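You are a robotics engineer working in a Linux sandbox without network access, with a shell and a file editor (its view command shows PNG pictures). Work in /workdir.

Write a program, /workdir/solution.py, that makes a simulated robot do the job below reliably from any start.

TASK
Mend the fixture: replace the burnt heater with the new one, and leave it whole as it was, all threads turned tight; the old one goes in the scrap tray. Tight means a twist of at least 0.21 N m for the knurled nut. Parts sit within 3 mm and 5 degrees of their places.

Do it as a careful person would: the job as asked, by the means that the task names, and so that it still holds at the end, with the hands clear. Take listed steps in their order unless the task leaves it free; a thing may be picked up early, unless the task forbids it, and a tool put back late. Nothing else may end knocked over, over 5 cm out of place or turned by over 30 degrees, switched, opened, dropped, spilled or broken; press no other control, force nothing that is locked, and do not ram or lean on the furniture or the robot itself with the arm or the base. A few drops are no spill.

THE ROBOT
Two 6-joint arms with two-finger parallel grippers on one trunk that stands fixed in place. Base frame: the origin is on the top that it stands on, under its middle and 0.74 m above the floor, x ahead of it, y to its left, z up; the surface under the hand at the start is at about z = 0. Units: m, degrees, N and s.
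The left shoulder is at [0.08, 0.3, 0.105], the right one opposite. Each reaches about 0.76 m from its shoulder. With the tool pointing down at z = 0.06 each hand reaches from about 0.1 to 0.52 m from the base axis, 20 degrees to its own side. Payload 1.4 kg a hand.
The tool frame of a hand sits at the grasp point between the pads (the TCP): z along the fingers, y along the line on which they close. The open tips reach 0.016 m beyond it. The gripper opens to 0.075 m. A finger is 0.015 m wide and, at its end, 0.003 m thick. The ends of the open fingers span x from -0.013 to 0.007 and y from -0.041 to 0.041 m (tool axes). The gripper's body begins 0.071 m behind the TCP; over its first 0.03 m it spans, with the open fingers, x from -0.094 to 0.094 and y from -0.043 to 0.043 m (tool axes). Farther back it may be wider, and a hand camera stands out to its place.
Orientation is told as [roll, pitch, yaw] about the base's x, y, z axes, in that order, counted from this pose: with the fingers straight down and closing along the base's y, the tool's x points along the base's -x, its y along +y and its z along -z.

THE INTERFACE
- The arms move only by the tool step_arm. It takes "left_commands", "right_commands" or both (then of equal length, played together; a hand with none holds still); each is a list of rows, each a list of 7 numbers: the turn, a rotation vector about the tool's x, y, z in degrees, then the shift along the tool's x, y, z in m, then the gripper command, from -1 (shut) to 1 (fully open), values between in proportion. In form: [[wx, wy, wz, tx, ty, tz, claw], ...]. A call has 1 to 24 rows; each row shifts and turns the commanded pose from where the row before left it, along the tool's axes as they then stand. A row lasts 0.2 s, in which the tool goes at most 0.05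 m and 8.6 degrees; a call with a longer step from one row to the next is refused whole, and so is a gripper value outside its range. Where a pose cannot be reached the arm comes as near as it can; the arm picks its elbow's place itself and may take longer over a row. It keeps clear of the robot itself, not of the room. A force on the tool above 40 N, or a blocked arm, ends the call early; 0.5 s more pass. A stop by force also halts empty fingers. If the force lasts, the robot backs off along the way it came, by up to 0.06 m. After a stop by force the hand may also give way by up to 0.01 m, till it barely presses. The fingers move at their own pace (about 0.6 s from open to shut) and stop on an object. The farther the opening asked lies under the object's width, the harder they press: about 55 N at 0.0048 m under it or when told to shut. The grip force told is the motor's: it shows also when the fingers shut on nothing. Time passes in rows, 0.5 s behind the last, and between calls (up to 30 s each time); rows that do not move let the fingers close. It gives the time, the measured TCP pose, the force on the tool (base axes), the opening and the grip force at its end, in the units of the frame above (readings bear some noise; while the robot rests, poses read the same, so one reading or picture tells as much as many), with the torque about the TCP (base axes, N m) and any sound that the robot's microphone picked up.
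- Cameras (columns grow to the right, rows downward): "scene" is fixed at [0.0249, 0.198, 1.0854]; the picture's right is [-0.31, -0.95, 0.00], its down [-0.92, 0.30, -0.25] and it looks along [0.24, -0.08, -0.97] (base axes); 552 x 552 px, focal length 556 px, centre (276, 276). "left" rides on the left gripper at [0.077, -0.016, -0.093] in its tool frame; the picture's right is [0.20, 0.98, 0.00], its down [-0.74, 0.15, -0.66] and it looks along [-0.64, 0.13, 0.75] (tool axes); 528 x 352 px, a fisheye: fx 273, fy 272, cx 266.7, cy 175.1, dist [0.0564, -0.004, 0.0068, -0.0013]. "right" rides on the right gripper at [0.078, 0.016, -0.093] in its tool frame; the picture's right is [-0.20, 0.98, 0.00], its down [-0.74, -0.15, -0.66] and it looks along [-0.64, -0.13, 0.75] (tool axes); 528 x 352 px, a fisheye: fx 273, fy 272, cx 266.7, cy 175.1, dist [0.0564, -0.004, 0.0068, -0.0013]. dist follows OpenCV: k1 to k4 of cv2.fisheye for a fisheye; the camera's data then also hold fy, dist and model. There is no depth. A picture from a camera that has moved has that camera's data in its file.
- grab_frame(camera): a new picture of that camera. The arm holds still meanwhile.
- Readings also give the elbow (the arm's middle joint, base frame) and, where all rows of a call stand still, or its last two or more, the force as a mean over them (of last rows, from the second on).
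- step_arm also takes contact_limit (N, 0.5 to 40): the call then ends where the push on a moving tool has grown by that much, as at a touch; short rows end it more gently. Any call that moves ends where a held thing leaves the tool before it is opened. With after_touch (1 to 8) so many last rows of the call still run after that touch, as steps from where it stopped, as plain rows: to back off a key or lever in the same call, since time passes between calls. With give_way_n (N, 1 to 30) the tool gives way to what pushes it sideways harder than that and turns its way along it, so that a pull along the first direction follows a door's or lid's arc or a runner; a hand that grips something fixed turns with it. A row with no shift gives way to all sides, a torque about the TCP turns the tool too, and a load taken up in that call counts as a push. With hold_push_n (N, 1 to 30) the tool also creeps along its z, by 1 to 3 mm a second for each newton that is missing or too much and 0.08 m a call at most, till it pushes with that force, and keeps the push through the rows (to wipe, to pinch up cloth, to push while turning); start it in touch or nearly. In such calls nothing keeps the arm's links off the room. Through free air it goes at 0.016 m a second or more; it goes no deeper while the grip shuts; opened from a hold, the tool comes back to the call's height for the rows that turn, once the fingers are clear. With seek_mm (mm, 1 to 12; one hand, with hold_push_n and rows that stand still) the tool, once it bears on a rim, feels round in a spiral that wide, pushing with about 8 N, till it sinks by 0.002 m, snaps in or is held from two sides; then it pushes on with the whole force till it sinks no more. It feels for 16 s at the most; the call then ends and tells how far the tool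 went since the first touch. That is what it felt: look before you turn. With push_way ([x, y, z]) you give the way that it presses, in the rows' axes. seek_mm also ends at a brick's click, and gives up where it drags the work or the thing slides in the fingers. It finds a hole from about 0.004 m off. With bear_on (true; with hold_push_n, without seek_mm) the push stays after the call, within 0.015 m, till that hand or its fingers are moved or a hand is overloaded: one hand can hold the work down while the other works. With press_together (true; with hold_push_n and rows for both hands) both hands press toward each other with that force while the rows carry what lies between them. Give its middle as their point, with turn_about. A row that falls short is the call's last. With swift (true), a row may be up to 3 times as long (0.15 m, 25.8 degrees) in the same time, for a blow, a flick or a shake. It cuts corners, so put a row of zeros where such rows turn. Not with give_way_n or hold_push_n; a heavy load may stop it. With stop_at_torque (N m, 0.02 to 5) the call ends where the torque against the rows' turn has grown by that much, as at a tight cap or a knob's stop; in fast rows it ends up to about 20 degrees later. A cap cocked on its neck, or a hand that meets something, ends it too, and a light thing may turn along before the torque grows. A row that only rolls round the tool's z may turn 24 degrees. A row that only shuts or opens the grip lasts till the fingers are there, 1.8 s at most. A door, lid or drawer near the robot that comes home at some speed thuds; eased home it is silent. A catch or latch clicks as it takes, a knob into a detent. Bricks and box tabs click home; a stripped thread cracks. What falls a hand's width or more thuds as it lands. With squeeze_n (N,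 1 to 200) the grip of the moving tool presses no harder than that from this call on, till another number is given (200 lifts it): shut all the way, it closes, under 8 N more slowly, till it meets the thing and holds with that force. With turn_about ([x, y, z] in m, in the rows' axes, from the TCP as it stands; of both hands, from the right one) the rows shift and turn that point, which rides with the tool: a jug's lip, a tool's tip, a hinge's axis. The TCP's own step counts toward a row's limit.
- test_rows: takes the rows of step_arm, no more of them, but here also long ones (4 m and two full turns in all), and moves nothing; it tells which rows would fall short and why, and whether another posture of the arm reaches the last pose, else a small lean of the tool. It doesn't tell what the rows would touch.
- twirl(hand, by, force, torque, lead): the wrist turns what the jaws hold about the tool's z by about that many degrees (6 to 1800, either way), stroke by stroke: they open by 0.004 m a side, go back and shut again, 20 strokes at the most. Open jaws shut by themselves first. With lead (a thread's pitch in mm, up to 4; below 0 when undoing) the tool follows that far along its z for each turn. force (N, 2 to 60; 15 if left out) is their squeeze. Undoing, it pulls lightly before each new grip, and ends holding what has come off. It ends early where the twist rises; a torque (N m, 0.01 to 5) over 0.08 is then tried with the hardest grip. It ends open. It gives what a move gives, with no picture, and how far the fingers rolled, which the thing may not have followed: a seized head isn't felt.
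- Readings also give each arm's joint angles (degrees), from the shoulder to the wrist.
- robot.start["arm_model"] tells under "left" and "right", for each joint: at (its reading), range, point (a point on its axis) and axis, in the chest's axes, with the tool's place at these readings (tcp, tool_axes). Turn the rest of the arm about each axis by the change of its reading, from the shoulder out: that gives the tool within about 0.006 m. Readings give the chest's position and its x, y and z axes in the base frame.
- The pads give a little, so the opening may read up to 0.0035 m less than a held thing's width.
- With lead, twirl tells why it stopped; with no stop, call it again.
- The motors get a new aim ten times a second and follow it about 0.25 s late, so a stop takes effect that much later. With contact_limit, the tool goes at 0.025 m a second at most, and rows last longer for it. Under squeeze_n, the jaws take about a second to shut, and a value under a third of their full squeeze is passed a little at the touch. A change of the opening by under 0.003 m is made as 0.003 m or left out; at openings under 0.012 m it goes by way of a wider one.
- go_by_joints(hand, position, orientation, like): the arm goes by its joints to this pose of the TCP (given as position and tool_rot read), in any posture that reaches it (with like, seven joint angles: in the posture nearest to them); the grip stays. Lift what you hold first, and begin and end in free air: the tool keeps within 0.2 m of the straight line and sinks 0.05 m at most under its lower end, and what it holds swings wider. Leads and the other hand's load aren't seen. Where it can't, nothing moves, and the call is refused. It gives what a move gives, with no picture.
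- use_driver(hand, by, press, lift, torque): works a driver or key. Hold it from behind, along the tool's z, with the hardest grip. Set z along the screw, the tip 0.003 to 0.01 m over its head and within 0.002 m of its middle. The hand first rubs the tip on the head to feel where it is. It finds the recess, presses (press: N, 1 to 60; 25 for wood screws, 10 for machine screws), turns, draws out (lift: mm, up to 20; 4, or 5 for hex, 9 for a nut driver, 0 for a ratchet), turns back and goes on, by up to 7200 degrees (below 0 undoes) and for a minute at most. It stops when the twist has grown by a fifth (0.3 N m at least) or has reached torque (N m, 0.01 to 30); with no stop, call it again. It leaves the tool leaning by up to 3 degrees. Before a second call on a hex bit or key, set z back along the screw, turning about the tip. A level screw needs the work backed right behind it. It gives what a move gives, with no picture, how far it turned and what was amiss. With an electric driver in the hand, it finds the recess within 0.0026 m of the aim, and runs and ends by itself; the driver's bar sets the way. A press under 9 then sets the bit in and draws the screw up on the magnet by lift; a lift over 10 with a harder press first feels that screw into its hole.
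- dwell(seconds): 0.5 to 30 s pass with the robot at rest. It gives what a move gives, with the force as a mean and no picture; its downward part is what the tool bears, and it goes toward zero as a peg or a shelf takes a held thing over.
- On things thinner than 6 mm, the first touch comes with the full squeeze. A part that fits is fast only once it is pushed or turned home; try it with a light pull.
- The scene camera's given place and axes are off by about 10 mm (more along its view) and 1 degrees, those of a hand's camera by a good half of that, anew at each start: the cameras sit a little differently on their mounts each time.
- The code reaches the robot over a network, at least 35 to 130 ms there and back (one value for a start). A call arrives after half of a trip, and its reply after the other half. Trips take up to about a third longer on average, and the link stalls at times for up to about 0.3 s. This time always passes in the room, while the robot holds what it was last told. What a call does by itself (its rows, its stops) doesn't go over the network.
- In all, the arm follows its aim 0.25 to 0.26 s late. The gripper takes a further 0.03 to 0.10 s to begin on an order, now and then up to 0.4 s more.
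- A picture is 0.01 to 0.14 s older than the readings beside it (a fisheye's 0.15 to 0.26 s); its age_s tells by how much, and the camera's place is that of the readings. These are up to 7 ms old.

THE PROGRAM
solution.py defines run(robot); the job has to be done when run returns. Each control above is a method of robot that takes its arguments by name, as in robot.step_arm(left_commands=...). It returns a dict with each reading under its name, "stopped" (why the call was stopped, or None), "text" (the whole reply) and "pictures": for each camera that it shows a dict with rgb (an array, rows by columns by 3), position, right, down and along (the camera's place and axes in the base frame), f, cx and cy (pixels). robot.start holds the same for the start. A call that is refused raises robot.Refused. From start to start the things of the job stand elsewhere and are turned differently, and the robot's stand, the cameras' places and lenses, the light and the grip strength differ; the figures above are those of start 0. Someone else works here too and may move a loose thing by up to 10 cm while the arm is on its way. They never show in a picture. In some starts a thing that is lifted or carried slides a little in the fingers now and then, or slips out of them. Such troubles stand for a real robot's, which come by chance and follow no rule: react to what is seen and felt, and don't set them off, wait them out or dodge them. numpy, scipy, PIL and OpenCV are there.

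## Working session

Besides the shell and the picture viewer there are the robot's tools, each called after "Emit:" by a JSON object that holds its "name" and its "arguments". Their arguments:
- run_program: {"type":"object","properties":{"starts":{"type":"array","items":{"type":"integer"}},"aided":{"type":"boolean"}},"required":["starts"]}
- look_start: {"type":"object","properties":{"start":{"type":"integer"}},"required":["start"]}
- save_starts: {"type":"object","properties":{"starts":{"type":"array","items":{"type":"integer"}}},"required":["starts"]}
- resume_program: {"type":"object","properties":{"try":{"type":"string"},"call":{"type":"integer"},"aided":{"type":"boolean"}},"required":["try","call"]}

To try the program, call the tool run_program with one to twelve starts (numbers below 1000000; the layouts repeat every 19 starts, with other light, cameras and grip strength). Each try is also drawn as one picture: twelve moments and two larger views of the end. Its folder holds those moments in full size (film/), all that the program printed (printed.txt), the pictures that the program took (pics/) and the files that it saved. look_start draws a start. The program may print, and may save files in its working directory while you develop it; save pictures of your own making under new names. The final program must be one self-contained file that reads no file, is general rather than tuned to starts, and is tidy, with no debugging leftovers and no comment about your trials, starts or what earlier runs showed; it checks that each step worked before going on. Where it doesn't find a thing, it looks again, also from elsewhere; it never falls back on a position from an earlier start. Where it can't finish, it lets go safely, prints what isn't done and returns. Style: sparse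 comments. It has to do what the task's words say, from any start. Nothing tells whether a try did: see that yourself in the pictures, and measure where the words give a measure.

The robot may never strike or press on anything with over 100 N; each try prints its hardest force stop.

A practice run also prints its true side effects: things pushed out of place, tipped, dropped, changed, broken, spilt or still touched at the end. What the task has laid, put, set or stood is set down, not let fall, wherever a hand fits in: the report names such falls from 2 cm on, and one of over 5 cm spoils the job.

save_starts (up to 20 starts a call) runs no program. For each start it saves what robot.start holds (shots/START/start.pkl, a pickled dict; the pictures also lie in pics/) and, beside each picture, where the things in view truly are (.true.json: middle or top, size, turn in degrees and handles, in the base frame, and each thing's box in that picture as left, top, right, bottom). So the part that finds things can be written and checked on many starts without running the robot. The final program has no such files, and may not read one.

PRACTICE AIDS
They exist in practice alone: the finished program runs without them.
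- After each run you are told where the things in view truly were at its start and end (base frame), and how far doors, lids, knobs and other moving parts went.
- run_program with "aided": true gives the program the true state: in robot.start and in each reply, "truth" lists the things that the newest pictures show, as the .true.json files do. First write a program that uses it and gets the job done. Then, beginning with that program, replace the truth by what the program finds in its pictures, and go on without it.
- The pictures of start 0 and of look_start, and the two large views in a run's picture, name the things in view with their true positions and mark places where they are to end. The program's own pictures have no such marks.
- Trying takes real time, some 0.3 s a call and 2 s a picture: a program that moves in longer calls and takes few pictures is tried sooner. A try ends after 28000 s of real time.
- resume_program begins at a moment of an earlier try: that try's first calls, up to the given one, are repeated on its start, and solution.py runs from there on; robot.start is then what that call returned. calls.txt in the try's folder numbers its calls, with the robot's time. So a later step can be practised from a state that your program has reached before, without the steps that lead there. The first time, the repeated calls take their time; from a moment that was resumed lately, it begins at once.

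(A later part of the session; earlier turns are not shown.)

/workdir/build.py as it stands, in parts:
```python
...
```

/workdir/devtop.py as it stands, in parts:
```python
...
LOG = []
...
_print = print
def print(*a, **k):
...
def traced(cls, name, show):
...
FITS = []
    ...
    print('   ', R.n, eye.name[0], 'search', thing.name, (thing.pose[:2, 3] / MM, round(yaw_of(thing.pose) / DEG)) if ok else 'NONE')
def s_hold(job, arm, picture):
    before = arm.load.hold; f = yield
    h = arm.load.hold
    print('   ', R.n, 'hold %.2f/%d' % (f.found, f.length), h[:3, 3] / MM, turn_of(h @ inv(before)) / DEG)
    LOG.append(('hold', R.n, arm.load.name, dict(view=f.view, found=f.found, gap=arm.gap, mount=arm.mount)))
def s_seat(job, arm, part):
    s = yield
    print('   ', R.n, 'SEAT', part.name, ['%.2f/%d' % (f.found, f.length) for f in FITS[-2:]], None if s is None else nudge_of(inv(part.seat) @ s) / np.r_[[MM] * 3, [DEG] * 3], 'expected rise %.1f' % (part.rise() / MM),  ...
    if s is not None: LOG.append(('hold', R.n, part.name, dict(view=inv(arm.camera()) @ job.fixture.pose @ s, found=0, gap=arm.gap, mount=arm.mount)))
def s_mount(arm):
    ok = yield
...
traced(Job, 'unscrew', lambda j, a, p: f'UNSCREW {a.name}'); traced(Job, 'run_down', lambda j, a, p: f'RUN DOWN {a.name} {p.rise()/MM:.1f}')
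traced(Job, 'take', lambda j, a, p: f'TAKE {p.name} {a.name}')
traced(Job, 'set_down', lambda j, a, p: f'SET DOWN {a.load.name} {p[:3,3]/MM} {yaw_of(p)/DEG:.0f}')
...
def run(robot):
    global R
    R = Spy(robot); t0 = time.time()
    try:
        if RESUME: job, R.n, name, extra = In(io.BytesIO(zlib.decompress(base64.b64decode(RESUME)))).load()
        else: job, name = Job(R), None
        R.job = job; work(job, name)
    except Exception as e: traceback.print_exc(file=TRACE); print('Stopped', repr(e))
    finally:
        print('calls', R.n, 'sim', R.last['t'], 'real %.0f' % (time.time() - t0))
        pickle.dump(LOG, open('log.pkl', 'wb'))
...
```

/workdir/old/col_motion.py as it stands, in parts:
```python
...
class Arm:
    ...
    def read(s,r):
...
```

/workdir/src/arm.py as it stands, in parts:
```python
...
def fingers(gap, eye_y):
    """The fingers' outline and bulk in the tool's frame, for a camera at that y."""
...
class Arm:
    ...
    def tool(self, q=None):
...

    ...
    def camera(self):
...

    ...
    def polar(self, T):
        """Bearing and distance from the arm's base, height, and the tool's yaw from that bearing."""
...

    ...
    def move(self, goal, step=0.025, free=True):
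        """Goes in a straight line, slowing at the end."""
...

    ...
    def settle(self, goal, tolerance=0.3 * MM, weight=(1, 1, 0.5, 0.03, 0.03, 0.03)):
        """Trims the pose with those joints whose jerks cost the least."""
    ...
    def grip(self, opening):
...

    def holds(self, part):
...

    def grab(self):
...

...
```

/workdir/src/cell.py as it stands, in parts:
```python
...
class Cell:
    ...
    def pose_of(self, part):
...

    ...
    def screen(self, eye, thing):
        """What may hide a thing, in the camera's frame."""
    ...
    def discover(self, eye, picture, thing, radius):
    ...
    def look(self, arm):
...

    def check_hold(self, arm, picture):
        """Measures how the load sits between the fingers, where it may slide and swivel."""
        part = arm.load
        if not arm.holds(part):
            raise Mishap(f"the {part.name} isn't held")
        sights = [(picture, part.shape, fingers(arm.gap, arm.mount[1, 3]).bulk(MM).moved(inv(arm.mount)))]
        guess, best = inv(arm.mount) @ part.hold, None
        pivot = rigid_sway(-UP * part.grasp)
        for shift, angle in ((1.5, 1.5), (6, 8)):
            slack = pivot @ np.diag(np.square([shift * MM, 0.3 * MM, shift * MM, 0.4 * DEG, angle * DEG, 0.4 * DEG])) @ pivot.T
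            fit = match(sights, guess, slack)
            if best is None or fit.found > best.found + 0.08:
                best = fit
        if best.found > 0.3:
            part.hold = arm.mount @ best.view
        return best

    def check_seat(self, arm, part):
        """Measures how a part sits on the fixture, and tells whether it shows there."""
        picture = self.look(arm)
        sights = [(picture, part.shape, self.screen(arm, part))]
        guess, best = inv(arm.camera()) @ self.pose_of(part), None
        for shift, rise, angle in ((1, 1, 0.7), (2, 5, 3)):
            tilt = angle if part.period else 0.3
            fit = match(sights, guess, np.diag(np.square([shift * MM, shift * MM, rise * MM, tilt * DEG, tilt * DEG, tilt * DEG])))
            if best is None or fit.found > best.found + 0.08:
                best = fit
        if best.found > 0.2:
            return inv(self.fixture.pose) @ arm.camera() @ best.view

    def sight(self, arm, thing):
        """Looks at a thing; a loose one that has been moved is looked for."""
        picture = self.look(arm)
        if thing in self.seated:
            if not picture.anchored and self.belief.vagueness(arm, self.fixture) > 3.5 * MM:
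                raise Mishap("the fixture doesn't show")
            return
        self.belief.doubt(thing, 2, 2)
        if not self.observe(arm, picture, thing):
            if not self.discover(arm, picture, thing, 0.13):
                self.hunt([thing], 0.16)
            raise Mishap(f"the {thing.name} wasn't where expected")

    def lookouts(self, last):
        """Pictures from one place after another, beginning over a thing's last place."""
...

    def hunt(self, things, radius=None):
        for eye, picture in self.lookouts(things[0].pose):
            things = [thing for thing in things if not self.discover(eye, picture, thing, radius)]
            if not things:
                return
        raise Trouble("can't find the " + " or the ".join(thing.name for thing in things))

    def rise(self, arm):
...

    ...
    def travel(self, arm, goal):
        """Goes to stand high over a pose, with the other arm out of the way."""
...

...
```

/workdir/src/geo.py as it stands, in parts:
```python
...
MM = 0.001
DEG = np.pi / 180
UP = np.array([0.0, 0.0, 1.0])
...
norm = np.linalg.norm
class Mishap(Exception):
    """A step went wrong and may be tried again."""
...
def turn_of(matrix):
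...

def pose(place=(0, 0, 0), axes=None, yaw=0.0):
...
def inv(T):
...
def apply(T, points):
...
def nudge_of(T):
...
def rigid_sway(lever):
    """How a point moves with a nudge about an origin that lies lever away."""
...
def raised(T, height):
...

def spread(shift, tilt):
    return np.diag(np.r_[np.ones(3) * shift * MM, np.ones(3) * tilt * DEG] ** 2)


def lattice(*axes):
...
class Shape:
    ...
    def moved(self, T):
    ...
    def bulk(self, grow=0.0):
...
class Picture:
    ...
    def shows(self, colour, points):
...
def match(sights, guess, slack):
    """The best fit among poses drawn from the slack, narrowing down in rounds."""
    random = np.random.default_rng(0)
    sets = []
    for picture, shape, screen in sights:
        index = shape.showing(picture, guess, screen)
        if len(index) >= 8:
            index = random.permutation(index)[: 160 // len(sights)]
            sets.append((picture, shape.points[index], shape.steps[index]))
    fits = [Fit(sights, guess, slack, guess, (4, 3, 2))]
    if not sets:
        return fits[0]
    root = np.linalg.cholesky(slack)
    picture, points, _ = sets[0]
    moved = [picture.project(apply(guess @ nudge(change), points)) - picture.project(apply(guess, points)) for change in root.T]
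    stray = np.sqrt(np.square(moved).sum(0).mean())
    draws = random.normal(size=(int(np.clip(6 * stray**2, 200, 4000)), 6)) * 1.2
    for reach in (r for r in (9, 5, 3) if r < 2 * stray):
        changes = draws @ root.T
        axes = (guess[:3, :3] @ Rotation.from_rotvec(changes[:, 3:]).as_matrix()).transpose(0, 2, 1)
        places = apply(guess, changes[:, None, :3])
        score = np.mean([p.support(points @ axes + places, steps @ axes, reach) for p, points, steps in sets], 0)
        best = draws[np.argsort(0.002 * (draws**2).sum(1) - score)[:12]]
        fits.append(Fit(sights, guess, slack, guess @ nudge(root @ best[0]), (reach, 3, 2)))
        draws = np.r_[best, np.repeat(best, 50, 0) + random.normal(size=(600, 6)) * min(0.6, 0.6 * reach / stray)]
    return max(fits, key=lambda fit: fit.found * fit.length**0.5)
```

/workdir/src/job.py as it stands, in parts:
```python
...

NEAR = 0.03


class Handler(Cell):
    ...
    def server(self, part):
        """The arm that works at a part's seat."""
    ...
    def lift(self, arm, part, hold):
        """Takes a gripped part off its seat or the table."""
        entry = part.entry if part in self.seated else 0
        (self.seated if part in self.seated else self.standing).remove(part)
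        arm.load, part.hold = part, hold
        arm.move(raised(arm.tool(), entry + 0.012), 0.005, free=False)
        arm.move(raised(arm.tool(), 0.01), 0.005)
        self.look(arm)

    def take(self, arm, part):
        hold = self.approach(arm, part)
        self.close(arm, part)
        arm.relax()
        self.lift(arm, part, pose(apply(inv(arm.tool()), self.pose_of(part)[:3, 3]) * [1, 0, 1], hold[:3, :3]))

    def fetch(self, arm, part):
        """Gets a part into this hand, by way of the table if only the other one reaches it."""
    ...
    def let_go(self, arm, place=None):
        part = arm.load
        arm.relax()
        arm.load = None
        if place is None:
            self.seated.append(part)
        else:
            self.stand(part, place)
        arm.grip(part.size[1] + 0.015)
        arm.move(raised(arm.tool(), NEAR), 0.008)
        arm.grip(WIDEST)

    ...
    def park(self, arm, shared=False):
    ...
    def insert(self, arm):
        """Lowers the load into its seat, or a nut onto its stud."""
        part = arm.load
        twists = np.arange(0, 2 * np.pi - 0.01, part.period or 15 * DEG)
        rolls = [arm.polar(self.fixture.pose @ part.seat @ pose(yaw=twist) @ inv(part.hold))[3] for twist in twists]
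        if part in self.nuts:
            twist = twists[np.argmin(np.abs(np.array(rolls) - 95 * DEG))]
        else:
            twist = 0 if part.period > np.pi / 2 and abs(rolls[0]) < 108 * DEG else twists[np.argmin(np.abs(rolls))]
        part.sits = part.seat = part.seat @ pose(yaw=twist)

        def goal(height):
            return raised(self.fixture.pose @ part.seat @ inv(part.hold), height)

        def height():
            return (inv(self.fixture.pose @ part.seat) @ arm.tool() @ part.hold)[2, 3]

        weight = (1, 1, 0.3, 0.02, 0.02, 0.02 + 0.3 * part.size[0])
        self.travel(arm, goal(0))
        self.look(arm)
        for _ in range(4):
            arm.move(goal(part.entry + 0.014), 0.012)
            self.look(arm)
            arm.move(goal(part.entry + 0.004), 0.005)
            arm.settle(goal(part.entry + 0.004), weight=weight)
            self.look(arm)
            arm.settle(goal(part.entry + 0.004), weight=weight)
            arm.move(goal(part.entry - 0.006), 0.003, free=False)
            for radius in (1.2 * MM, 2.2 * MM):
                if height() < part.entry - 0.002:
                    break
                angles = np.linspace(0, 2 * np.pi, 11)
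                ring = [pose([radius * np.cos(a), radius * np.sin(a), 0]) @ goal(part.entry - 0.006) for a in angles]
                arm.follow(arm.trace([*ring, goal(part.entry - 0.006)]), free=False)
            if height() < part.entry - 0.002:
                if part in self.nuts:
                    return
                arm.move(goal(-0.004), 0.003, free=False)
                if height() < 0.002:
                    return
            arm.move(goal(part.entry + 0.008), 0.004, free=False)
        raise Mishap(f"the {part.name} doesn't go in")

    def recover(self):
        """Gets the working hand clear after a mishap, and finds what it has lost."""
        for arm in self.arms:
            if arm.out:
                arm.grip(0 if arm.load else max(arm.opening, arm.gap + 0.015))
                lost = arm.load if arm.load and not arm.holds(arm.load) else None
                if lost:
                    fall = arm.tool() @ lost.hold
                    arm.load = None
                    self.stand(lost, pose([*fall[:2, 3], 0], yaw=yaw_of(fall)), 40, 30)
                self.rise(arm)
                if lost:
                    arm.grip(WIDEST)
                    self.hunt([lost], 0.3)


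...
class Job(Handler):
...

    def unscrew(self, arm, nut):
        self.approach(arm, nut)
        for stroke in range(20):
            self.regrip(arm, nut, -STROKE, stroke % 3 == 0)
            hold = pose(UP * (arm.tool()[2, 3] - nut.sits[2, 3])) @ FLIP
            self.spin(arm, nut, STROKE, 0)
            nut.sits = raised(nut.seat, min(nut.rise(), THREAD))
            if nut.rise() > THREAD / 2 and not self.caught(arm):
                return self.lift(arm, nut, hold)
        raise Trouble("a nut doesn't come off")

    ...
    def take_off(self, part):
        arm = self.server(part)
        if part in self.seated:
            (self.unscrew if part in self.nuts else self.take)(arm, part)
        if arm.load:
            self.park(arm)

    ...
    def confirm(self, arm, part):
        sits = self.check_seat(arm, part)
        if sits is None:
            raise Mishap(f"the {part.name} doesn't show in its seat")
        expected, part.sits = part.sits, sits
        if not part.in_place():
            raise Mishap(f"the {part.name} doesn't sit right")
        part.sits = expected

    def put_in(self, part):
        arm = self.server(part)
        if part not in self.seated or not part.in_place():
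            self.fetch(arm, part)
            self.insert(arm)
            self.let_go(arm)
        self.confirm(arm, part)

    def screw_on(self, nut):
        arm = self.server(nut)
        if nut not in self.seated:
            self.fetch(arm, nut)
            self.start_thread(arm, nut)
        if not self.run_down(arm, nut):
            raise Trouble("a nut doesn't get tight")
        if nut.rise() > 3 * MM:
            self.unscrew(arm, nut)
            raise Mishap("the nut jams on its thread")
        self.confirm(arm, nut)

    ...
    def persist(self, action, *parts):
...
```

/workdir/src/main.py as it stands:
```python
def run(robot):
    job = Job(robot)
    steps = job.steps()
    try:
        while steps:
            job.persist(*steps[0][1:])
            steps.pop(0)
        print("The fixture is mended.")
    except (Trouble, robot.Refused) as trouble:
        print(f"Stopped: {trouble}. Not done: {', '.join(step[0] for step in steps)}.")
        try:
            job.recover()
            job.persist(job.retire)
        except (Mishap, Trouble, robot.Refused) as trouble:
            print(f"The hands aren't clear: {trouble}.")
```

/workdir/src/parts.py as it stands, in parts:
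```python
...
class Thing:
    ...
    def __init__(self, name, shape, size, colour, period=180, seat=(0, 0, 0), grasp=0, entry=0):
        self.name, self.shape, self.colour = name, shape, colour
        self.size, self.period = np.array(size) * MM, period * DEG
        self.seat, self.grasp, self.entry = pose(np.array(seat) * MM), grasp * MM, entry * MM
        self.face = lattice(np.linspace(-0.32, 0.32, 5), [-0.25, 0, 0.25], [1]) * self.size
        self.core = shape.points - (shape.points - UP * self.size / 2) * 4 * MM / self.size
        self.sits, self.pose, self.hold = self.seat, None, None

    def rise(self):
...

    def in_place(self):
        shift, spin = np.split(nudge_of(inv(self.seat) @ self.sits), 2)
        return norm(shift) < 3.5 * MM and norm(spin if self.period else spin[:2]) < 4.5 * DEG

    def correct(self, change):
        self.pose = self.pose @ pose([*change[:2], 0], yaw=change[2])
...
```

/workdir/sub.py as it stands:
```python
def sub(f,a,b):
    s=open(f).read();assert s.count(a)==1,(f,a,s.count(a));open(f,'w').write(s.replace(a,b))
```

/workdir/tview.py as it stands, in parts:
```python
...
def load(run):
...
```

```bash
cd /workdir && grep -n -A40 "STEP 6" runs/017_start56/trace.txt | cut -c1-200 | sed -n 1,100p; grep -n "Trying\|Stopped\|  !" runs/017_start{22,56,31,21}/trace.txt runs/016_start21/trace.txt 2>/dev/null| cut -c1-250
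```

```text
171:STEP 6 put in the new heater
172-289 537s TAKE new heater right
173-    291 r fixture NOT SEEN 0.00/0 d [0. 0. 0.] [0. 0. 0.] at [-306.1  188.9  159.8] v 2.2
174-    291 r new heater seen 0.51/51 d [-0.4  0.3  0.1] [ 0.  0. -1.] at [ -5.    0.3 159.9] v 1.4
175-    293 r fixture NOT SEEN 0.00/0 d [0. 0. 0.] [0. 0. 0.] at [-302.5  181.7   57.1] v 2.3
176-    293 r new heater seen 0.60/86 d [ 1.3  1.2 -0.5] [ 0.4 -0.1  0.6] at [ 4.4  0.3 56.7] v 0.8
177-    296 settled in 2 [-0.7  0.4 -0.6] [ 0.3  0.3 -0.1]
178-    298 r fixture NOT SEEN 0.00/0 d [0. 0. 0.] [0. 0. 0.] at [-304.   186.4   29.3] v 2.3
179-    298 r new heater seen 0.62/102 d [-0.1  1.3  1.1] [ 0.2 -0.  -0.4] at [-0.8  1.5 30.4] v 0.6
180-    300 settled in 2 [ 0.6 -0.   0.1] [ 0.2 -0.5 -0. ]
181-    303 contact move err [ 1.3 -0.3 -1.5] [0.  0.2 0. ] z 39.1
182-    305 hold 0.60/84 [ 0.9  0.1 27.7] [0.5 0.2 0.3]
183-    305 r fixture NOT SEEN 0.00/0 d [0. 0. 0.] [0. 0. 0.] at [-306.5  183.9   45.3] v 2.2
184-305 560s INSERT new heater
185-    308 hold 0.52/83 [ 0.8 -0.1 27.9] [0.  0.1 0.1]
186-    308 r fixture seen 0.61/434 d [ 0.4 -1.3  0.1] [-0.3 -0.1  0.1] at [  3.3  -3.1 157.7] v 0.7
187-  ! at [('new heater', [0.3198, -0.0316, 0.0714])]
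188-  ! 309 step_arm stopped in row 12 (right hand): the held thing left the tool; the commanded pose is now the measured one []
189-Trying again: stopped in row 12 (right hand): the held thing left the tool; the commanded pose is now the measured one
190-  ! truth [('new heater', [0.318, -0.035, 0.032], -45.0, 0)]
191-    314 r fixture seen 0.65/455 d [-0.4 -0.6 -0.5] [-0.   0.1 -0.1] at [ -2.1  37.2 157.5] v 0.7
192-    314 r search new heater NONE
193-    316 r fixture seen 0.57/363 d [ 0.3  0.3 -0.2] [ 0.1 -0.2 -0.1] at [ -2.9  37.6 160.6] v 0.8
194-    316 r search new heater NONE
195-    319 r fixture seen 0.54/309 d [-0.2  0.1 -0.3] [0.1 0.1 0.2] at [ -4.1  38.2 159.1] v 0.8
196-    319 r search new heater NONE
197-    320 s search new heater NONE
198-    322 r fixture seen 0.55/205 d [ 0.  -1.6 -0.2] [-0.2  0.1  0. ] at [-168.1  215.   159.7] v 1.3
199-    322 r search new heater NONE
200-    323 s search new heater NONE
201-    325 r fixture NOT SEEN 0.00/0 d [0. 0. 0.] [0. 0. 0.] at [-168.2  214.7  160. ] v 1.8
202-    325 r search new heater NONE
203-    327 r fixture seen 0.53/259 d [-0.3 -0.7  0.1] [-0.1  0.  -0.1] at [  5.4 144.5 160.8] v 1.0
204-    327 r search new heater NONE
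205-    328 s search new heater NONE
206-    330 r fixture seen 0.59/347 d [ 0.1 -0.9 -0.4] [-0.1 -0.1 -0.2] at [  3.6 150.8 160.5] v 0.9
207-    330 r search new heater NONE
208-    333 l fixture NOT SEEN 0.82/25 d [0. 0. 0.] [0. 0. 0.] at [ 258.4 -220.2  175.9] v 24.2
209-    333 l search new heater NONE
210-    334 s search new heater NONE
211-    336 l fixture NOT SEEN 0.00/0 d [0. 0. 0.] [0. 0. 0.] at [ 281.2 -174.7  151. ] v 22.4
runs/017_start22/trace.txt:137:  ! at [('heat sink', [0.3513, -0.2434, 0.1059])]
runs/017_start22/trace.txt:138:  ! 238 step_arm stopped in row 6 (right hand): the held thing left the tool; the commanded pose is now the measured one []
runs/017_start22/trace.txt:139:Trying again: stopped in row 6 (right hand): the held thing left the tool; the commanded pose is now the measured one
runs/017_start22/trace.txt:140:  ! truth [('sample heat sink', [0.35, -0.25, 0.06], -90.0, 0)]
runs/017_start22/trace.txt:184:Stopped Trouble("can't find the heat sink")
runs/017_start56/trace.txt:187:  ! at [('new heater', [0.3198, -0.0316, 0.0714])]
runs/017_start56/trace.txt:188:  ! 309 step_arm stopped in row 12 (right hand): the held thing left the tool; the commanded pose is now the measured one []
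runs/017_start56/trace.txt:189:Trying again: stopped in row 12 (right hand): the held thing left the tool; the commanded pose is now the measured one
runs/017_start56/trace.txt:190:  ! truth [('new heater', [0.318, -0.035, 0.032], -45.0, 0)]
runs/017_start56/trace.txt:234:Stopped Trouble("can't find the new heater")
runs/017_start31/trace.txt:142:  ! at [('heat sink', [0.2655, 0.3144, 0.0541])]
runs/017_start31/trace.txt:143:  ! 257 step_arm stopped in row 8 (left hand): the held thing left the tool; the commanded pose is now the measured one []
runs/017_start31/trace.txt:144:Trying again: stopped in row 8 (left hand): the held thing left the tool; the commanded pose is now the measured one
runs/017_start31/trace.txt:145:  ! truth [('sample heat sink', [0.269, 0.316, 0.014], 13.0, 0)]
runs/017_start31/trace.txt:378:Trying again: the nut doesn't go in
runs/017_start31/trace.txt:414:Trying again: the nut doesn't go in
runs/017_start31/trace.txt:450:Trying again: the nut doesn't go in
runs/017_start31/trace.txt:486:Trying again: the nut doesn't go in
runs/017_start31/trace.txt:515:Trying again: the nut's thread hasn't caught
runs/017_start31/trace.txt:551:Trying again: the nut doesn't go in
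runs/017_start31/trace.txt:587:Trying again: the nut doesn't go in
runs/017_start31/trace.txt:623:Trying again: the nut doesn't go in
runs/017_start31/trace.txt:634:Stopped Trouble('too many mishaps')
runs/016_start21/trace.txt:174:Trying again: the burnt heater wasn't where expected
runs/016_start21/trace.txt:191:Trying again: the tray wasn't where expected
runs/016_start21/trace.txt:275:  ! 452 step_arm stopped in row 5 (left hand): the held thing left the tool; the commanded pose is now the measured one []
runs/016_start21/trace.txt:276:Trying again: stopped in row 5 (left hand): the held thing left the tool; the commanded pose is now the measured one
```

```bash
cd /workdir && ls runs/017_start56 | head -30; cat runs/017_start56/printed.txt | cut -c1-250 | tail -20; cat dev.py
```

```text
calls.txt
ck_0_0.bin
ck_1_18.bin
ck_2_108.bin
ck_3_191.bin
ck_4_223.bin
ck_5_254.bin
ck_6_289.bin
film
film.png
log.pkl
pics
printed.txt
solution.py
trace.txt
  ! at [('new heater', [0.3198, -0.0316, 0.0714])]
  ! 309 step_arm stopped in row 12 (right hand): the held thing left the tool; the commanded pose is now the measured one []
Trying again: stopped in row 12 (right hand): the held thing left the tool; the commanded pose is now the measured one
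  ! truth [('new heater', [0.318, -0.035, 0.032], -45.0, 0)]
Stopped Trouble("can't find the new heater")
calls 341 sim 626.8 real 562
import pickle,sys,os,glob,time
exec('\n\n'.join(open(f'src/{p}.py').read() for p in os.environ.get('PARTS','geo arm parts belief find room').split()))
from PIL import Image
np.set_printoptions(linewidth=200,suppress=True,precision=3)
def draw(pic,items,scale=3,crop=None):
    im=cv2.resize(pic.rgb,None,fx=scale,fy=scale,interpolation=cv2.INTER_CUBIC)
    for px,col in items:
        for u,v in (px+.5)*scale-.5:
            cv2.circle(im,(int(round(u*4)),int(round(v*4))),3,col,-1,shift=2)
    if crop: im=im[int(crop[1]*scale):int(crop[3]*scale),int(crop[0]*scale):int(crop[2]*scale)]
    return im
def sheet(ims,out='v/a.png',cols=3):
    h=max(i.shape[0] for i in ims);w=max(i.shape[1] for i in ims)
    M=np.zeros((h*((len(ims)+cols-1)//cols),w*cols,3),np.uint8)
    for k,i in enumerate(ims): M[h*(k//cols):h*(k//cols)+i.shape[0],w*(k%cols):w*(k%cols)+i.shape[1]]=i
    Image.fromarray(M).save(out)
def pics(run):
    return {l[1]:dict(l[3],tag=l[2],pic=Picture(l[3]['pic'])) for l in pickle.load(open(f'runs/{run}/log.pkl','rb')) if l[0]=='pic'}
```

View /workdir/start0/pics/000_scene.png

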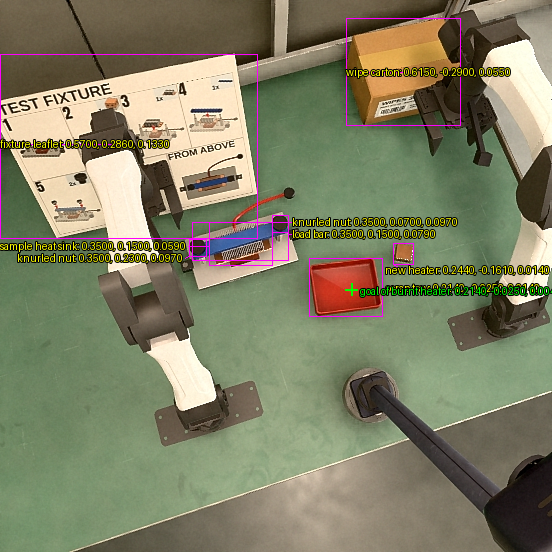

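```bash
cd /workdir && cp -r src old/src_019 && cat > /tmp/e1.py <<'EOF'
from sub import sub
sub('src/geo.py','''    return max(fits, key=lambda fit: fit.found * fit.length**0.5)
''','''    return max(fits, key=lambda fit: fit.found * fit.length**0.5)


def likeliest(sights, options, margin):
    """The best match for any (guess, slack); a later one has to be better by the margin."""
    fits = [match(sights, *option) for option in options]
    return fits[np.argmax([fit.found - margin * i for i, fit in enumerate(fits)])]
''')
sub('src/geo.py','''def spread(shift, tilt):
    return np.diag(np.r_[np.ones(3) * shift * MM, np.ones(3) * tilt * DEG] ** 2)
''','''def spread(shift, tilt):
    """A nudge's covariance from mm and degrees."""
    return np.diag(np.r_[np.ones(3) * shift * MM, np.ones(3) * tilt * DEG] ** 2)
''')
s=open('src/cell.py').read()
a=s.index('    def check_hold');b=s.index('    def sight(self')
s=s[:a]+'''    def check_hold(self, arm, picture):
        """Measures how the load sits between the fingers, where it may slide down and swivel."""
        part = arm.load
        if not arm.holds(part):
            raise Mishap(f"the {part.name} isn't held")
        sights = [(picture, part.shape, fingers(arm.gap, arm.mount[1, 3]).bulk(MM).moved(inv(arm.mount)))]
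        lever = rigid_sway(-UP * part.grasp) @ np.kron(np.eye(2), part.first_hold[:3, :3].T)
        slacks = [spread((0.8, 0.3, slide), (0.4, swivel if part.period else 0.7, 0.4)) for slide, swivel in ((1, 1), (6, 4))]
        fit = likeliest(sights, [(inv(arm.mount) @ part.first_hold, lever @ slack @ lever.T) for slack in slacks], 0.05)
        if fit.found > 0.3:
            part.hold = arm.mount @ fit.view

    def check_seat(self, arm, picture, part):
        """Fits a part where it should sit on the fixture, or askew on top of that."""
        back, tilt = inv(arm.camera()) @ self.fixture.pose, 1 if part.period else 0.05
        options = [
            (back @ part.sits, spread(1, 0.7 * tilt)),
            (back @ part.sits, spread((2, 2, 5), 3 * tilt)),
            (back @ raised(part.seat, 0.7 * part.entry), spread(5, np.array([9, 0.3 / part.size[0], 4]) * tilt)),
        ]
        fit = likeliest([(picture, part.shape, self.screen(arm, part))], options, 0.12)
        return fit, inv(back) @ fit.view

    def perched(self, arm, picture, part):
        """Tells whether a fallen part shows in or on its seat."""
        part.sits = raised(part.seat, 0 if part.period else part.entry)
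        fit, sits = self.check_seat(arm, picture, part)
        if fit.found < 0.3 or picture.shows(part.colour, apply(fit.view, part.face)).mean() < 0.4:
            return False
        self.standing.remove(part)
        self.seated.append(part)
        part.sits = sits
        return True

'''+s[b:]
open('src/cell.py','w').write(s)
sub('src/cell.py','''    def hunt(self, things, radius=None):
        for eye, picture in self.lookouts(things[0].pose):
            things = [thing for thing in things if not self.discover(eye, picture, thing, radius)]
''','''    def hunt(self, things, radius, over_seat=False):
        for eye, picture in self.lookouts(things[0].pose):
            if over_seat and eye in self.arms and picture.anchored and self.perched(eye, picture, things[0]):
                return
            things = [thing for thing in things if not self.discover(eye, picture, thing, radius)]
''')
sub('src/parts.py','''        self.sits, self.pose, self.hold = self.seat, None, None
''','''        self.sits, self.pose, self.hold, self.first_hold, self.fitted = self.seat, None, None, None, True
''')
s=open('src/job.py').read()
a=s.index('        weight = (1, 1, 0.3, 0.02');b=s.index('    def recover')
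s=s[:a]+'''        weight = (1, 1, 0.3, 0.02, 0.02, 0.02 + 0.3 * part.size[0])
        self.travel(arm, goal(0))
        self.look(arm)
        for guess in GUESSES:
            arm.move(goal(part.entry + 0.014), 0.012)
            self.look(arm)
            offset = arm.tool()[:3, :2] @ guess
            arm.move(goal(part.entry + 0.004), 0.005)
            arm.settle(goal(part.entry + 0.004), weight=weight)
            self.look(arm)
            arm.settle(goal(part.entry + 0.004), weight=weight)
            drag = np.zeros(3)
            for _ in range(4):
                arm.move(pose(drag) @ goal(part.entry - 0.006), 0.003, free=False)
                if height() < part.entry - 0.003:
                    if part in self.nuts:
                        return
                    arm.move(pose(drag / 2) @ goal(-0.005), 0.003, free=False)
                    if height() < 0.004:
                        return
                    break
                drag += (goal(0) - arm.tool())[:3, 3] * [1.2, 1.2, 0]
            arm.move(goal(part.entry + 0.008), 0.004, free=False)
        self.park(arm)
        raise Mishap(f"the {part.name} doesn't go in")

'''+s[b:]
open('src/job.py','w').write(s)
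sub('src/job.py','''        part.sits = part.seat = part.seat @ pose(yaw=twist)

        def goal(height):
            return raised(self.fixture.pose @ part.seat @ inv(part.hold), height)
''','''        part.sits = part.seat = part.seat @ pose(yaw=twist)
        offset = np.zeros(3)

        def goal(height):
            return pose(offset + UP * height) @ self.fixture.pose @ part.seat @ inv(part.hold)
''')
sub('src/job.py','''NEAR = 0.03
''','''NEAR = 0.03
GUESSES = np.array([[0, 0], [0, 0], [1.4, 0], [-1.4, 0], [0, 1.2], [0, -1.2]]) * MM
''')
sub('src/job.py','''        arm.load, part.hold = part, hold
''','''        arm.load, part.hold, part.first_hold, part.fitted = part, hold, hold, False
''')
sub('src/job.py','''        if place is None:
            self.seated.append(part)
''','''        if place is None:
            self.seated.append(part)
            part.fitted = True
''')
sub('src/job.py','''                    self.hunt([lost], 0.3)
''','''                    self.hunt([lost], 0.3, norm((fall - self.fixture.pose @ lost.seat)[:2, 3]) < 0.04)
''')
sub('src/job.py','''(self.unscrew if part in self.nuts else self.take)(arm, part)''','''(self.unscrew if part in self.nuts and part.fitted else self.take)(arm, part)''')
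sub('src/job.py','''        sits = self.check_seat(arm, part)
        if sits is None:
            raise Mishap(f"the {part.name} doesn't show in its seat")
        expected, part.sits = part.sits, sits
        if not part.in_place():
            raise Mishap(f"the {part.name} doesn't sit right")
        part.sits = expected
''','''        fit, sits = self.check_seat(arm, self.look(arm), part)
        if fit.found < 0.2:
            raise Mishap(f"the {part.name} doesn't show in its seat")
        shift, spin = np.split(nudge_of(inv(part.seat) @ sits), 2)
        if norm(shift) > 3.5 * MM or norm(spin) > 4.5 * DEG:
            part.sits, part.fitted = sits, part in self.nuts
            raise Mishap(f"the {part.name} doesn't sit right")
''')
sub('src/job.py','''        if part not in self.seated or not part.in_place():
''','''        if part not in self.seated or not part.fitted:
''')
sub('src/job.py','''        if nut not in self.seated:
            self.fetch(arm, nut)''','''        if not nut.fitted:
            self.fetch(arm, nut)''')
sub('src/parts.py','''    def in_place(self):
        shift, spin = np.split(nudge_of(inv(self.seat) @ self.sits), 2)
        return norm(shift) < 3.5 * MM and norm(spin if self.period else spin[:2]) < 4.5 * DEG

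''','')
EOF
PYTHONPATH=. python3 /tmp/e1.py && grep -n "fitted" src/*.py
```

```text
src/geo.py:280:    """A shape's edges fitted to one or more pictures, each given as (picture, shape, screen).
src/job.py:63:        arm.load, part.hold, part.first_hold, part.fitted = part, hold, hold, False
src/job.py:93:            part.fitted = True
src/job.py:270:            (self.unscrew if part in self.nuts and part.fitted else self.take)(arm, part)
src/job.py:299:            part.sits, part.fitted = sits, part in self.nuts
src/job.py:304:        if part not in self.seated or not part.fitted:
src/job.py:312:        if not nut.fitted:
src/parts.py:28:        self.sits, self.pose, self.hold, self.first_hold, self.fitted = self.seat, None, None, None, True
```

```bash
cd /workdir && cat > /tmp/e2.py <<'EOF'
from sub import sub
sub('src/cell.py','''spread(5, np.array([9, 0.3 / part.size[0], 4]) * tilt)''','''spread(5, np.array([9, 6, 3]) * tilt)''')
sub('src/job.py','''            (self.unscrew if part in self.nuts and part.fitted else self.take)(arm, part)
''','''            self.take(arm, part)
''')
sub('src/job.py','''    def unscrew(self, arm, nut):
''','''    def take(self, arm, part):
        (self.unscrew if part in self.nuts and part in self.seated else super().take)(arm, part)

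    def unscrew(self, arm, nut):
''')
sub('devtop.py','''def s_hold(job, arm, picture):
    before = arm.load.hold; f = yield
    h = arm.load.hold
    print('   ', R.n, 'hold %.2f/%d' % (f.found, f.length), h[:3, 3] / MM, turn_of(h @ inv(before)) / DEG)
    LOG.append(('hold', R.n, arm.load.name, dict(view=f.view, found=f.found, gap=arm.gap, mount=arm.mount)))
def s_seat(job, arm, part):
    s = yield
    print('   ', R.n, 'SEAT', part.name, ['%.2f/%d' % (f.found, f.length) for f in FITS[-2:]], None if s is None else nudge_of(inv(part.seat) @ s) / np.r_[[MM] * 3, [DEG] * 3], 'expected rise %.1f' % (part.rise() / MM), [(t['centre'], t['yaw'], t['tilt']) for t in R.truth or [] if part.name in t['name']])
    if s is not None: LOG.append(('hold', R.n, part.name, dict(view=inv(arm.camera()) @ job.fixture.pose @ s, found=0, gap=arm.gap, mount=arm.mount)))
''','''def s_hold(job, arm, picture):
    before = arm.load.first_hold; yield
    h = arm.load.hold; f = max(FITS[-2:], key=lambda f: f.found)
    print('   ', R.n, 'hold %.2f %.2f/%d' % (FITS[-2].found, FITS[-1].found, f.length), h[:3, 3] / MM, 'slid', (h - before)[:3, 3] / MM, turn_of(h @ inv(before)) / DEG)
    LOG.append(('hold', R.n, arm.load.name, dict(view=inv(arm.mount) @ h, found=f.found, gap=arm.gap, mount=arm.mount, first=before)))
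def s_seat(job, arm, picture, part):
    f, s = yield
    print('   ', R.n, 'SEAT', part.name, ['%.2f/%d' % (f.found, f.length) for f in FITS[-3:]], 'colour %.2f' % picture.shows(part.colour, apply(f.view, part.face)).mean(), nudge_of(inv(part.seat) @ s) / np.r_[[MM] * 3, [DEG] * 3], 'expected rise %.1f' % (part.rise() / MM), [(t['centre'], t['yaw'], t['tilt']) for t in R.truth or [] if part.name in t['name']])
    LOG.append(('hold', R.n, part.name, dict(view=f.view, found=0, gap=arm.gap, mount=arm.mount)))
''')
sub('devtop.py',"traced(Job, 'take', lambda","traced(Handler, 'take', lambda")
sub('devtop.py',"""        R.job = job; work(job, name)""","""        for p in (*job.nuts, job.bar, job.sink, job.old, job.new): p.__dict__.setdefault('fitted', p in job.seated); p.__dict__.setdefault('first_hold', p.hold)
        for a in job.arms:
            for k, v in dict(stickiness=np.full(6, 0.92), last_way=np.zeros(6), corridor=0.25).items(): a.__dict__.setdefault(k, v)
        R.job = job; work(job, name)""")
EOF
PYTHONPATH=. python3 /tmp/e2.py && cat > exp6.py <<'EOF'
def work(job, name):
    """drops the part over its seat again and again, and recovers"""
    part = {6: job.new, 7: job.sink, 8: job.bar, 9: job.nuts[0], 10: job.nuts[1]}[int(name)]
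    arm = job.server(part); random = np.random.default_rng(int(name) + SEED)
    key = part.name.split()[-1] if part is not job.new else 'new heater'
    for k in range(DROPS):
        job.persist(job.fetch, arm, part)
        twists = np.arange(0, 2 * np.pi - 0.01, part.period or 15 * DEG)
        rolls = [arm.polar(job.fixture.pose @ part.seat @ pose(yaw=twist) @ inv(part.hold))[3] for twist in twists]
        part.seat = part.seat @ pose(yaw=twists[np.argmin(np.abs(np.array(rolls) - (95 * DEG if part in job.nuts else 0)))])
        goal = lambda h, off=(0, 0): pose([*off, 0]) @ raised(job.fixture.pose @ part.seat @ inv(part.hold), h)
        job.travel(arm, goal(0)); job.look(arm)
        off = (0.5 + k * 0.6) * MM * np.array([np.cos(k * 2.0), np.sin(k * 2.0)])
        g = goal(max(0.03, part.entry + 0.018), off); arm.move(g); arm.settle(g)
        at = (inv(job.fixture.pose @ part.seat) @ arm.tool() @ part.hold)[:3, 3]
        arm.grip(part.size[1] + 0.012); R.dwell(seconds=2); arm.grab()
        _print(k, 'dropped at', at / MM, [(t['centre'], t['yaw'], t['tilt']) for t in R.truth if key in t['name']])
        job.recover()
        _print('   found', part in job.seated and nudge_of(inv(part.seat) @ part.sits) / np.r_[[MM] * 3, [DEG] * 3], job.pose_of(part)[:3, 3] / MM)
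SEED, DROPS = 0, 8
EOF
python3 build.py --resume 017_start40 7 devtop.py exp6.py
```

```text
resume at call 459
```

Emit:
{"name": "resume_program", "arguments": {"try": "017_start40", "call": 459, "aided": true}}

```text
start 40: the program ran to its end; ended at 1032 s after 125 calls; force stops 0; side effects: none; picture: runs/020_start40/film.png
truly, at the start (base frame, m): new heater middle [0.132, -0.037, 0.014], turned 103.0 degrees; sample heat sink middle [0.3, 0.1, 0.059], turned -90.0 degrees; load bar middle [0.3, 0.1, 0.079], turned -90.0 degrees; knurled nut middle [0.3, 0.18, 0.097], turned -90.0 degrees; knurled nut middle [0.3, 0.02, 0.097], turned -90.0 degrees; mend scrap top [0.35, -0.155, 0.004], turned -90.0 degrees; fixture leaflet middle [0.511, 0.162, 0.133], turned -84.0 degrees; wipe carton middle [0.565, -0.34, 0.055], turned -94.0 degrees; scrap tray middle [0.35, -0.155, 0.014], turned -90.0 degrees; solder spool middle [0.59, 0.59, 0.02], turned -70.0 degrees
truly, at the end (base frame, m): new heater middle [0.3, 0.1, 0.032], turned 180.0 degrees; sample heat sink middle [0.269, 0.109, 0.056], turned -124.0 degrees; load bar middle [0.178, 0.122, 0.006], turned -91.0 degrees; knurled nut middle [0.267, 0.389, 0.012], turned -50.0 degrees; knurled nut middle [0.277, 0.312, 0.012], turned -50.0 degrees; burnt heater middle [0.352, -0.155, 0.018], turned -90.0 degrees; mend scrap top [0.35, -0.155, 0.004], turned -90.0 degrees; scrap tray middle [0.35, -0.155, 0.014], turned -90.0 degrees; fixture leaflet middle [0.511, 0.162, 0.133], turned -84.0 degrees; wipe carton middle [0.565, -0.34, 0.055], turned -94.0 degrees
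0 dropped at [-0.3 -0.6 31.3] [([0.3, 0.1, 0.06], -90.0, 0)]
   found [ 0.5  0.3 -0.   0.9  0.2 -0.1] [295.3 101.4  46. ]
1 dropped at [ 1.1  0.6 30.2] [([0.3, 0.1, 0.06], -90.0, 0)]
   found [ 0.6  0.2  0.   1.   0.2 -0.1] [295.4 101.5  46. ]
2 dropped at [-1.2  1.5 29. ] [([0.292, 0.102, 0.065], -96.0, 17)]
Stopped Trouble("can't find the heat sink")
calls 584 sim 1031.9 real 165
```

```bash
cd /workdir && tail -62 runs/020_start40/trace.txt | cut -c1-220
```

```text
    526 SEAT heat sink ['0.68/154', '0.72/154', '0.72/153'] colour 1.00 [ 0.6  0.2  0.   1.   0.2 -0.1] expected rise 0.0 [([0.3, 0.1, 0.06], -90.0, 0)]
526 921s TAKE heat sink left
    528 l fixture seen 0.52/289 d [0.5 0.2 0.1] [ 0.1 -0.   0.1] at [  0.7  -0.8 162. ] v 0.8
    530 l fixture seen 0.49/329 d [-0.  -0.   0.3] [ 0.  0. -0.] at [ -0.7  -1.9 101. ] v 0.6
    531 settled in 0 [ 0.5 -0.2 -0.7] [ 0.1 -0.2 -0.3]
    533 l fixture seen 0.54/340 d [ 0.4  0.3 -0.1] [ 0.1 -0.1  0.1] at [-0.6 -1.6 70.4] v 0.5
    536 settled in 3 [-0.2  0.1 -0. ] [-0.2 -0.1 -0. ]
    539 contact move err [ 1.8 -1.1 -5.1] [ 0.1  0.1 -0.2] z 89.5
    541 hold 0.57 0.57/159 [ 1.3  0.1 24.4] slid [ 0.9  0.1 -0.7] [-0.4  1.   0.2]
    541 l fixture seen 0.50/112 d [-0.7  0.1 -0.8] [ 0.1  0.1 -0. ] at [-4.1 -4.5 96.5] v 0.6
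    544 hold 0.41 0.41/159 [ 1.5 -0.1 24.5] slid [ 1.1 -0.1 -0.6] [-0.1  1.1 -0.1]
    544 l fixture seen 0.79/118 d [ 0.8  0.5 -0.2] [ 0.1 -0.2 -0. ] at [ -3.   -1.6 159.9] v 0.9
    549 settled in 4 [-0.4  0.3 -1. ] [-0.6 -0.1  0.3]
    557 l fixture seen 0.49/389 d [-0.5 -0.5  0.6] [-0.2  0.2 -0. ] at [ -4.3  -3.  162.6] v 0.7
    557 SEAT heat sink ['0.06/156', '0.07/156', '0.09/164'] colour 0.93 [ 0.2 -0.5 -0.2 -0.  -0.3 -0.2] expected rise 0.0 [([0.269, 0.109, 0.056], -124.0, 18)]
    557 l search heat sink NONE
    559 l fixture seen 0.44/347 d [ 0.  -0.3  0. ] [-0.1 -0.1 -0.2] at [ -3.   -0.6 159.1] v 0.8
    559 SEAT heat sink ['0.07/169', '0.08/166', '0.12/151'] colour 0.47 [-0.3  0.1  0.   0.  -0.5  0. ] expected rise 0.0 [([0.269, 0.109, 0.056], -124.0, 18)]
    559 l search heat sink NONE
    562 l fixture seen 0.50/337 d [0.7 0.5 0.1] [ 0.1 -0.1  0. ] at [ -3.9   0.  160.3] v 0.8
    562 SEAT heat sink ['0.02/170', '0.10/171', '0.15/164'] colour 0.87 [-1.3  0.1  0.   0.  -0.   0.3] expected rise 0.0 [([0.269, 0.109, 0.056], -124.0, 18)]
    562 l search heat sink NONE
    563 s search heat sink NONE
    565 l fixture seen 0.46/319 d [-0.1 -0.6  0.2] [-0.2  0.1  0. ] at [199.5   8.2 160.8] v 1.0
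    565 SEAT heat sink ['0.06/110', '0.10/115', '0.22/111'] colour 0.87 [ 0.3 -0.6  0.3 -0.  -0.  -0.1] expected rise 0.0 [([0.269, 0.109, 0.056], -124.0, 18)]
    565 l search heat sink NONE
    566 s search heat sink NONE
    568 l fixture NOT SEEN 0.78/46 d [0. 0. 0.] [0. 0. 0.] at [200.2  14.1 160.2] v 1.7
    568 l search heat sink NONE
    570 l fixture seen 0.47/362 d [-0.1 -0.8 -0.2] [-0.1  0.1  0.2] at [ 28.6  91.9 160.5] v 0.8
    570 SEAT heat sink ['0.09/129', '0.11/128', '0.13/121'] colour 0.53 [-0.6 -0.4  0.7  0.  -0.3 -0.1] expected rise 0.0 [([0.269, 0.109, 0.056], -124.0, 18)]
    570 l search heat sink NONE
    571 s search heat sink NONE
    573 l fixture seen 0.50/324 d [ 0. -0.  0.] [0.  0.  0.1] at [ 32.3  91.  160.5] v 0.8
    573 SEAT heat sink ['0.05/126', '0.11/123', '0.11/147'] colour 1.00 [-0.7 -0.4  0.4  0.  -0.2 -0.1] expected rise 0.0 [([0.269, 0.109, 0.056], -124.0, 18)]
    573 l search heat sink NONE
    576 r fixture NOT SEEN 0.60/25 d [0. 0. 0.] [0. 0. 0.] at [-400.    21.   162.5] v 2.8
    576 r search heat sink NONE
    577 s search heat sink NONE
    579 r fixture NOT SEEN 0.00/0 d [0. 0. 0.] [0. 0. 0.] at [-400.7   19.6  159. ] v 3.3
    579 r search heat sink NONE
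    581 r fixture seen 0.51/111 d [ 0.3 -1.   0.6] [-0.3 -0.1 -0.1] at [-231.9   95.7  160.9] v 1.5
    581 SEAT heat sink ['0.14/21', '0.22/19', '0.12/23'] colour 0.80 [-0.6 -0.4 -0.2  0.  -0.1  0.1] expected rise 0.0 [([0.269, 0.109, 0.056], -124.0, 18)]
    581 r search heat sink NONE
    582 s search heat sink NONE
    584 r fixture NOT SEEN 0.23/113 d [0. 0. 0.] [0. 0. 0.] at [-230.9   98.   159.5] v 2.2
    584 r search heat sink NONE
Traceback (most recent call last):
  File "solution.py", line 1591, in run
    R.job = job; work(job, name)
                 ~~~~^^^^^^^^^^^
  File "solution.py", line 1619, in work
    job.recover()
    ~~~~~~~~~~~^^
  File "solution.py", line 1318, in recover
    self.hunt([lost], 0.3, norm((fall - self.fixture.pose @ lost.seat)[:2, 3]) < 0.04)
    ~~~~~~~~~^^^^^^^^^^^^^^^^^^^^^^^^^^^^^^^^^^^^^^^^^^^^^^^^^^^^^^^^^^^^^^^^^^^^^^^^^
  File "solution.py", line 1072, in hunt
    raise Trouble("can't find the " + " or the ".join(thing.name for thing in things))
<run_path>.Trouble: can't find the heat sink
Stopped Trouble("can't find the heat sink")
calls 584 sim 1031.9 real 165
```

```bash
cd /workdir && python3 tview.py 020_start40:552:raw 020_start40:557:raw 020_start40:559:raw 020_start40:562:raw 2>&1 | tail -3; python3 tcalls.py 020_start40 549 557 sink | cut -c1-200
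```

```text
549 954.5 l 4 rows [0.2981, 0.0952, 0.1008] [0.0, -3.5, -87.3] gap 0.0537 59.0 F [-6.7, 4.0, -4.9]  
550 955.6 l 1 rows [0.2995, 0.0937, 0.1028] [0.3, -3.8, -87.4] gap 0.0656 0.1 F [-3.4, 2.7, -0.9]  Traceback (most recent call last):
  File "/workdir/tcalls.py", line 9, in <module>
    print(e[1],r['t'],s[0],len(e[3][s+'_commands']),'rows',r[s+'_position'],r[s+'_tool_rot'],'gap',r[s+'_finger_gap'],r[s+'_grasp_force'],'F',r[s+'_wrist_force'],(r['stopped'] or '')[:50],[l for l in r['text'].split('\n') if not l.startswith(('t:','left','right','chest','stopped'))] or '')
                               ~~~~^^^^^^^^^^^^^^^
KeyError: 'right_commands'
```

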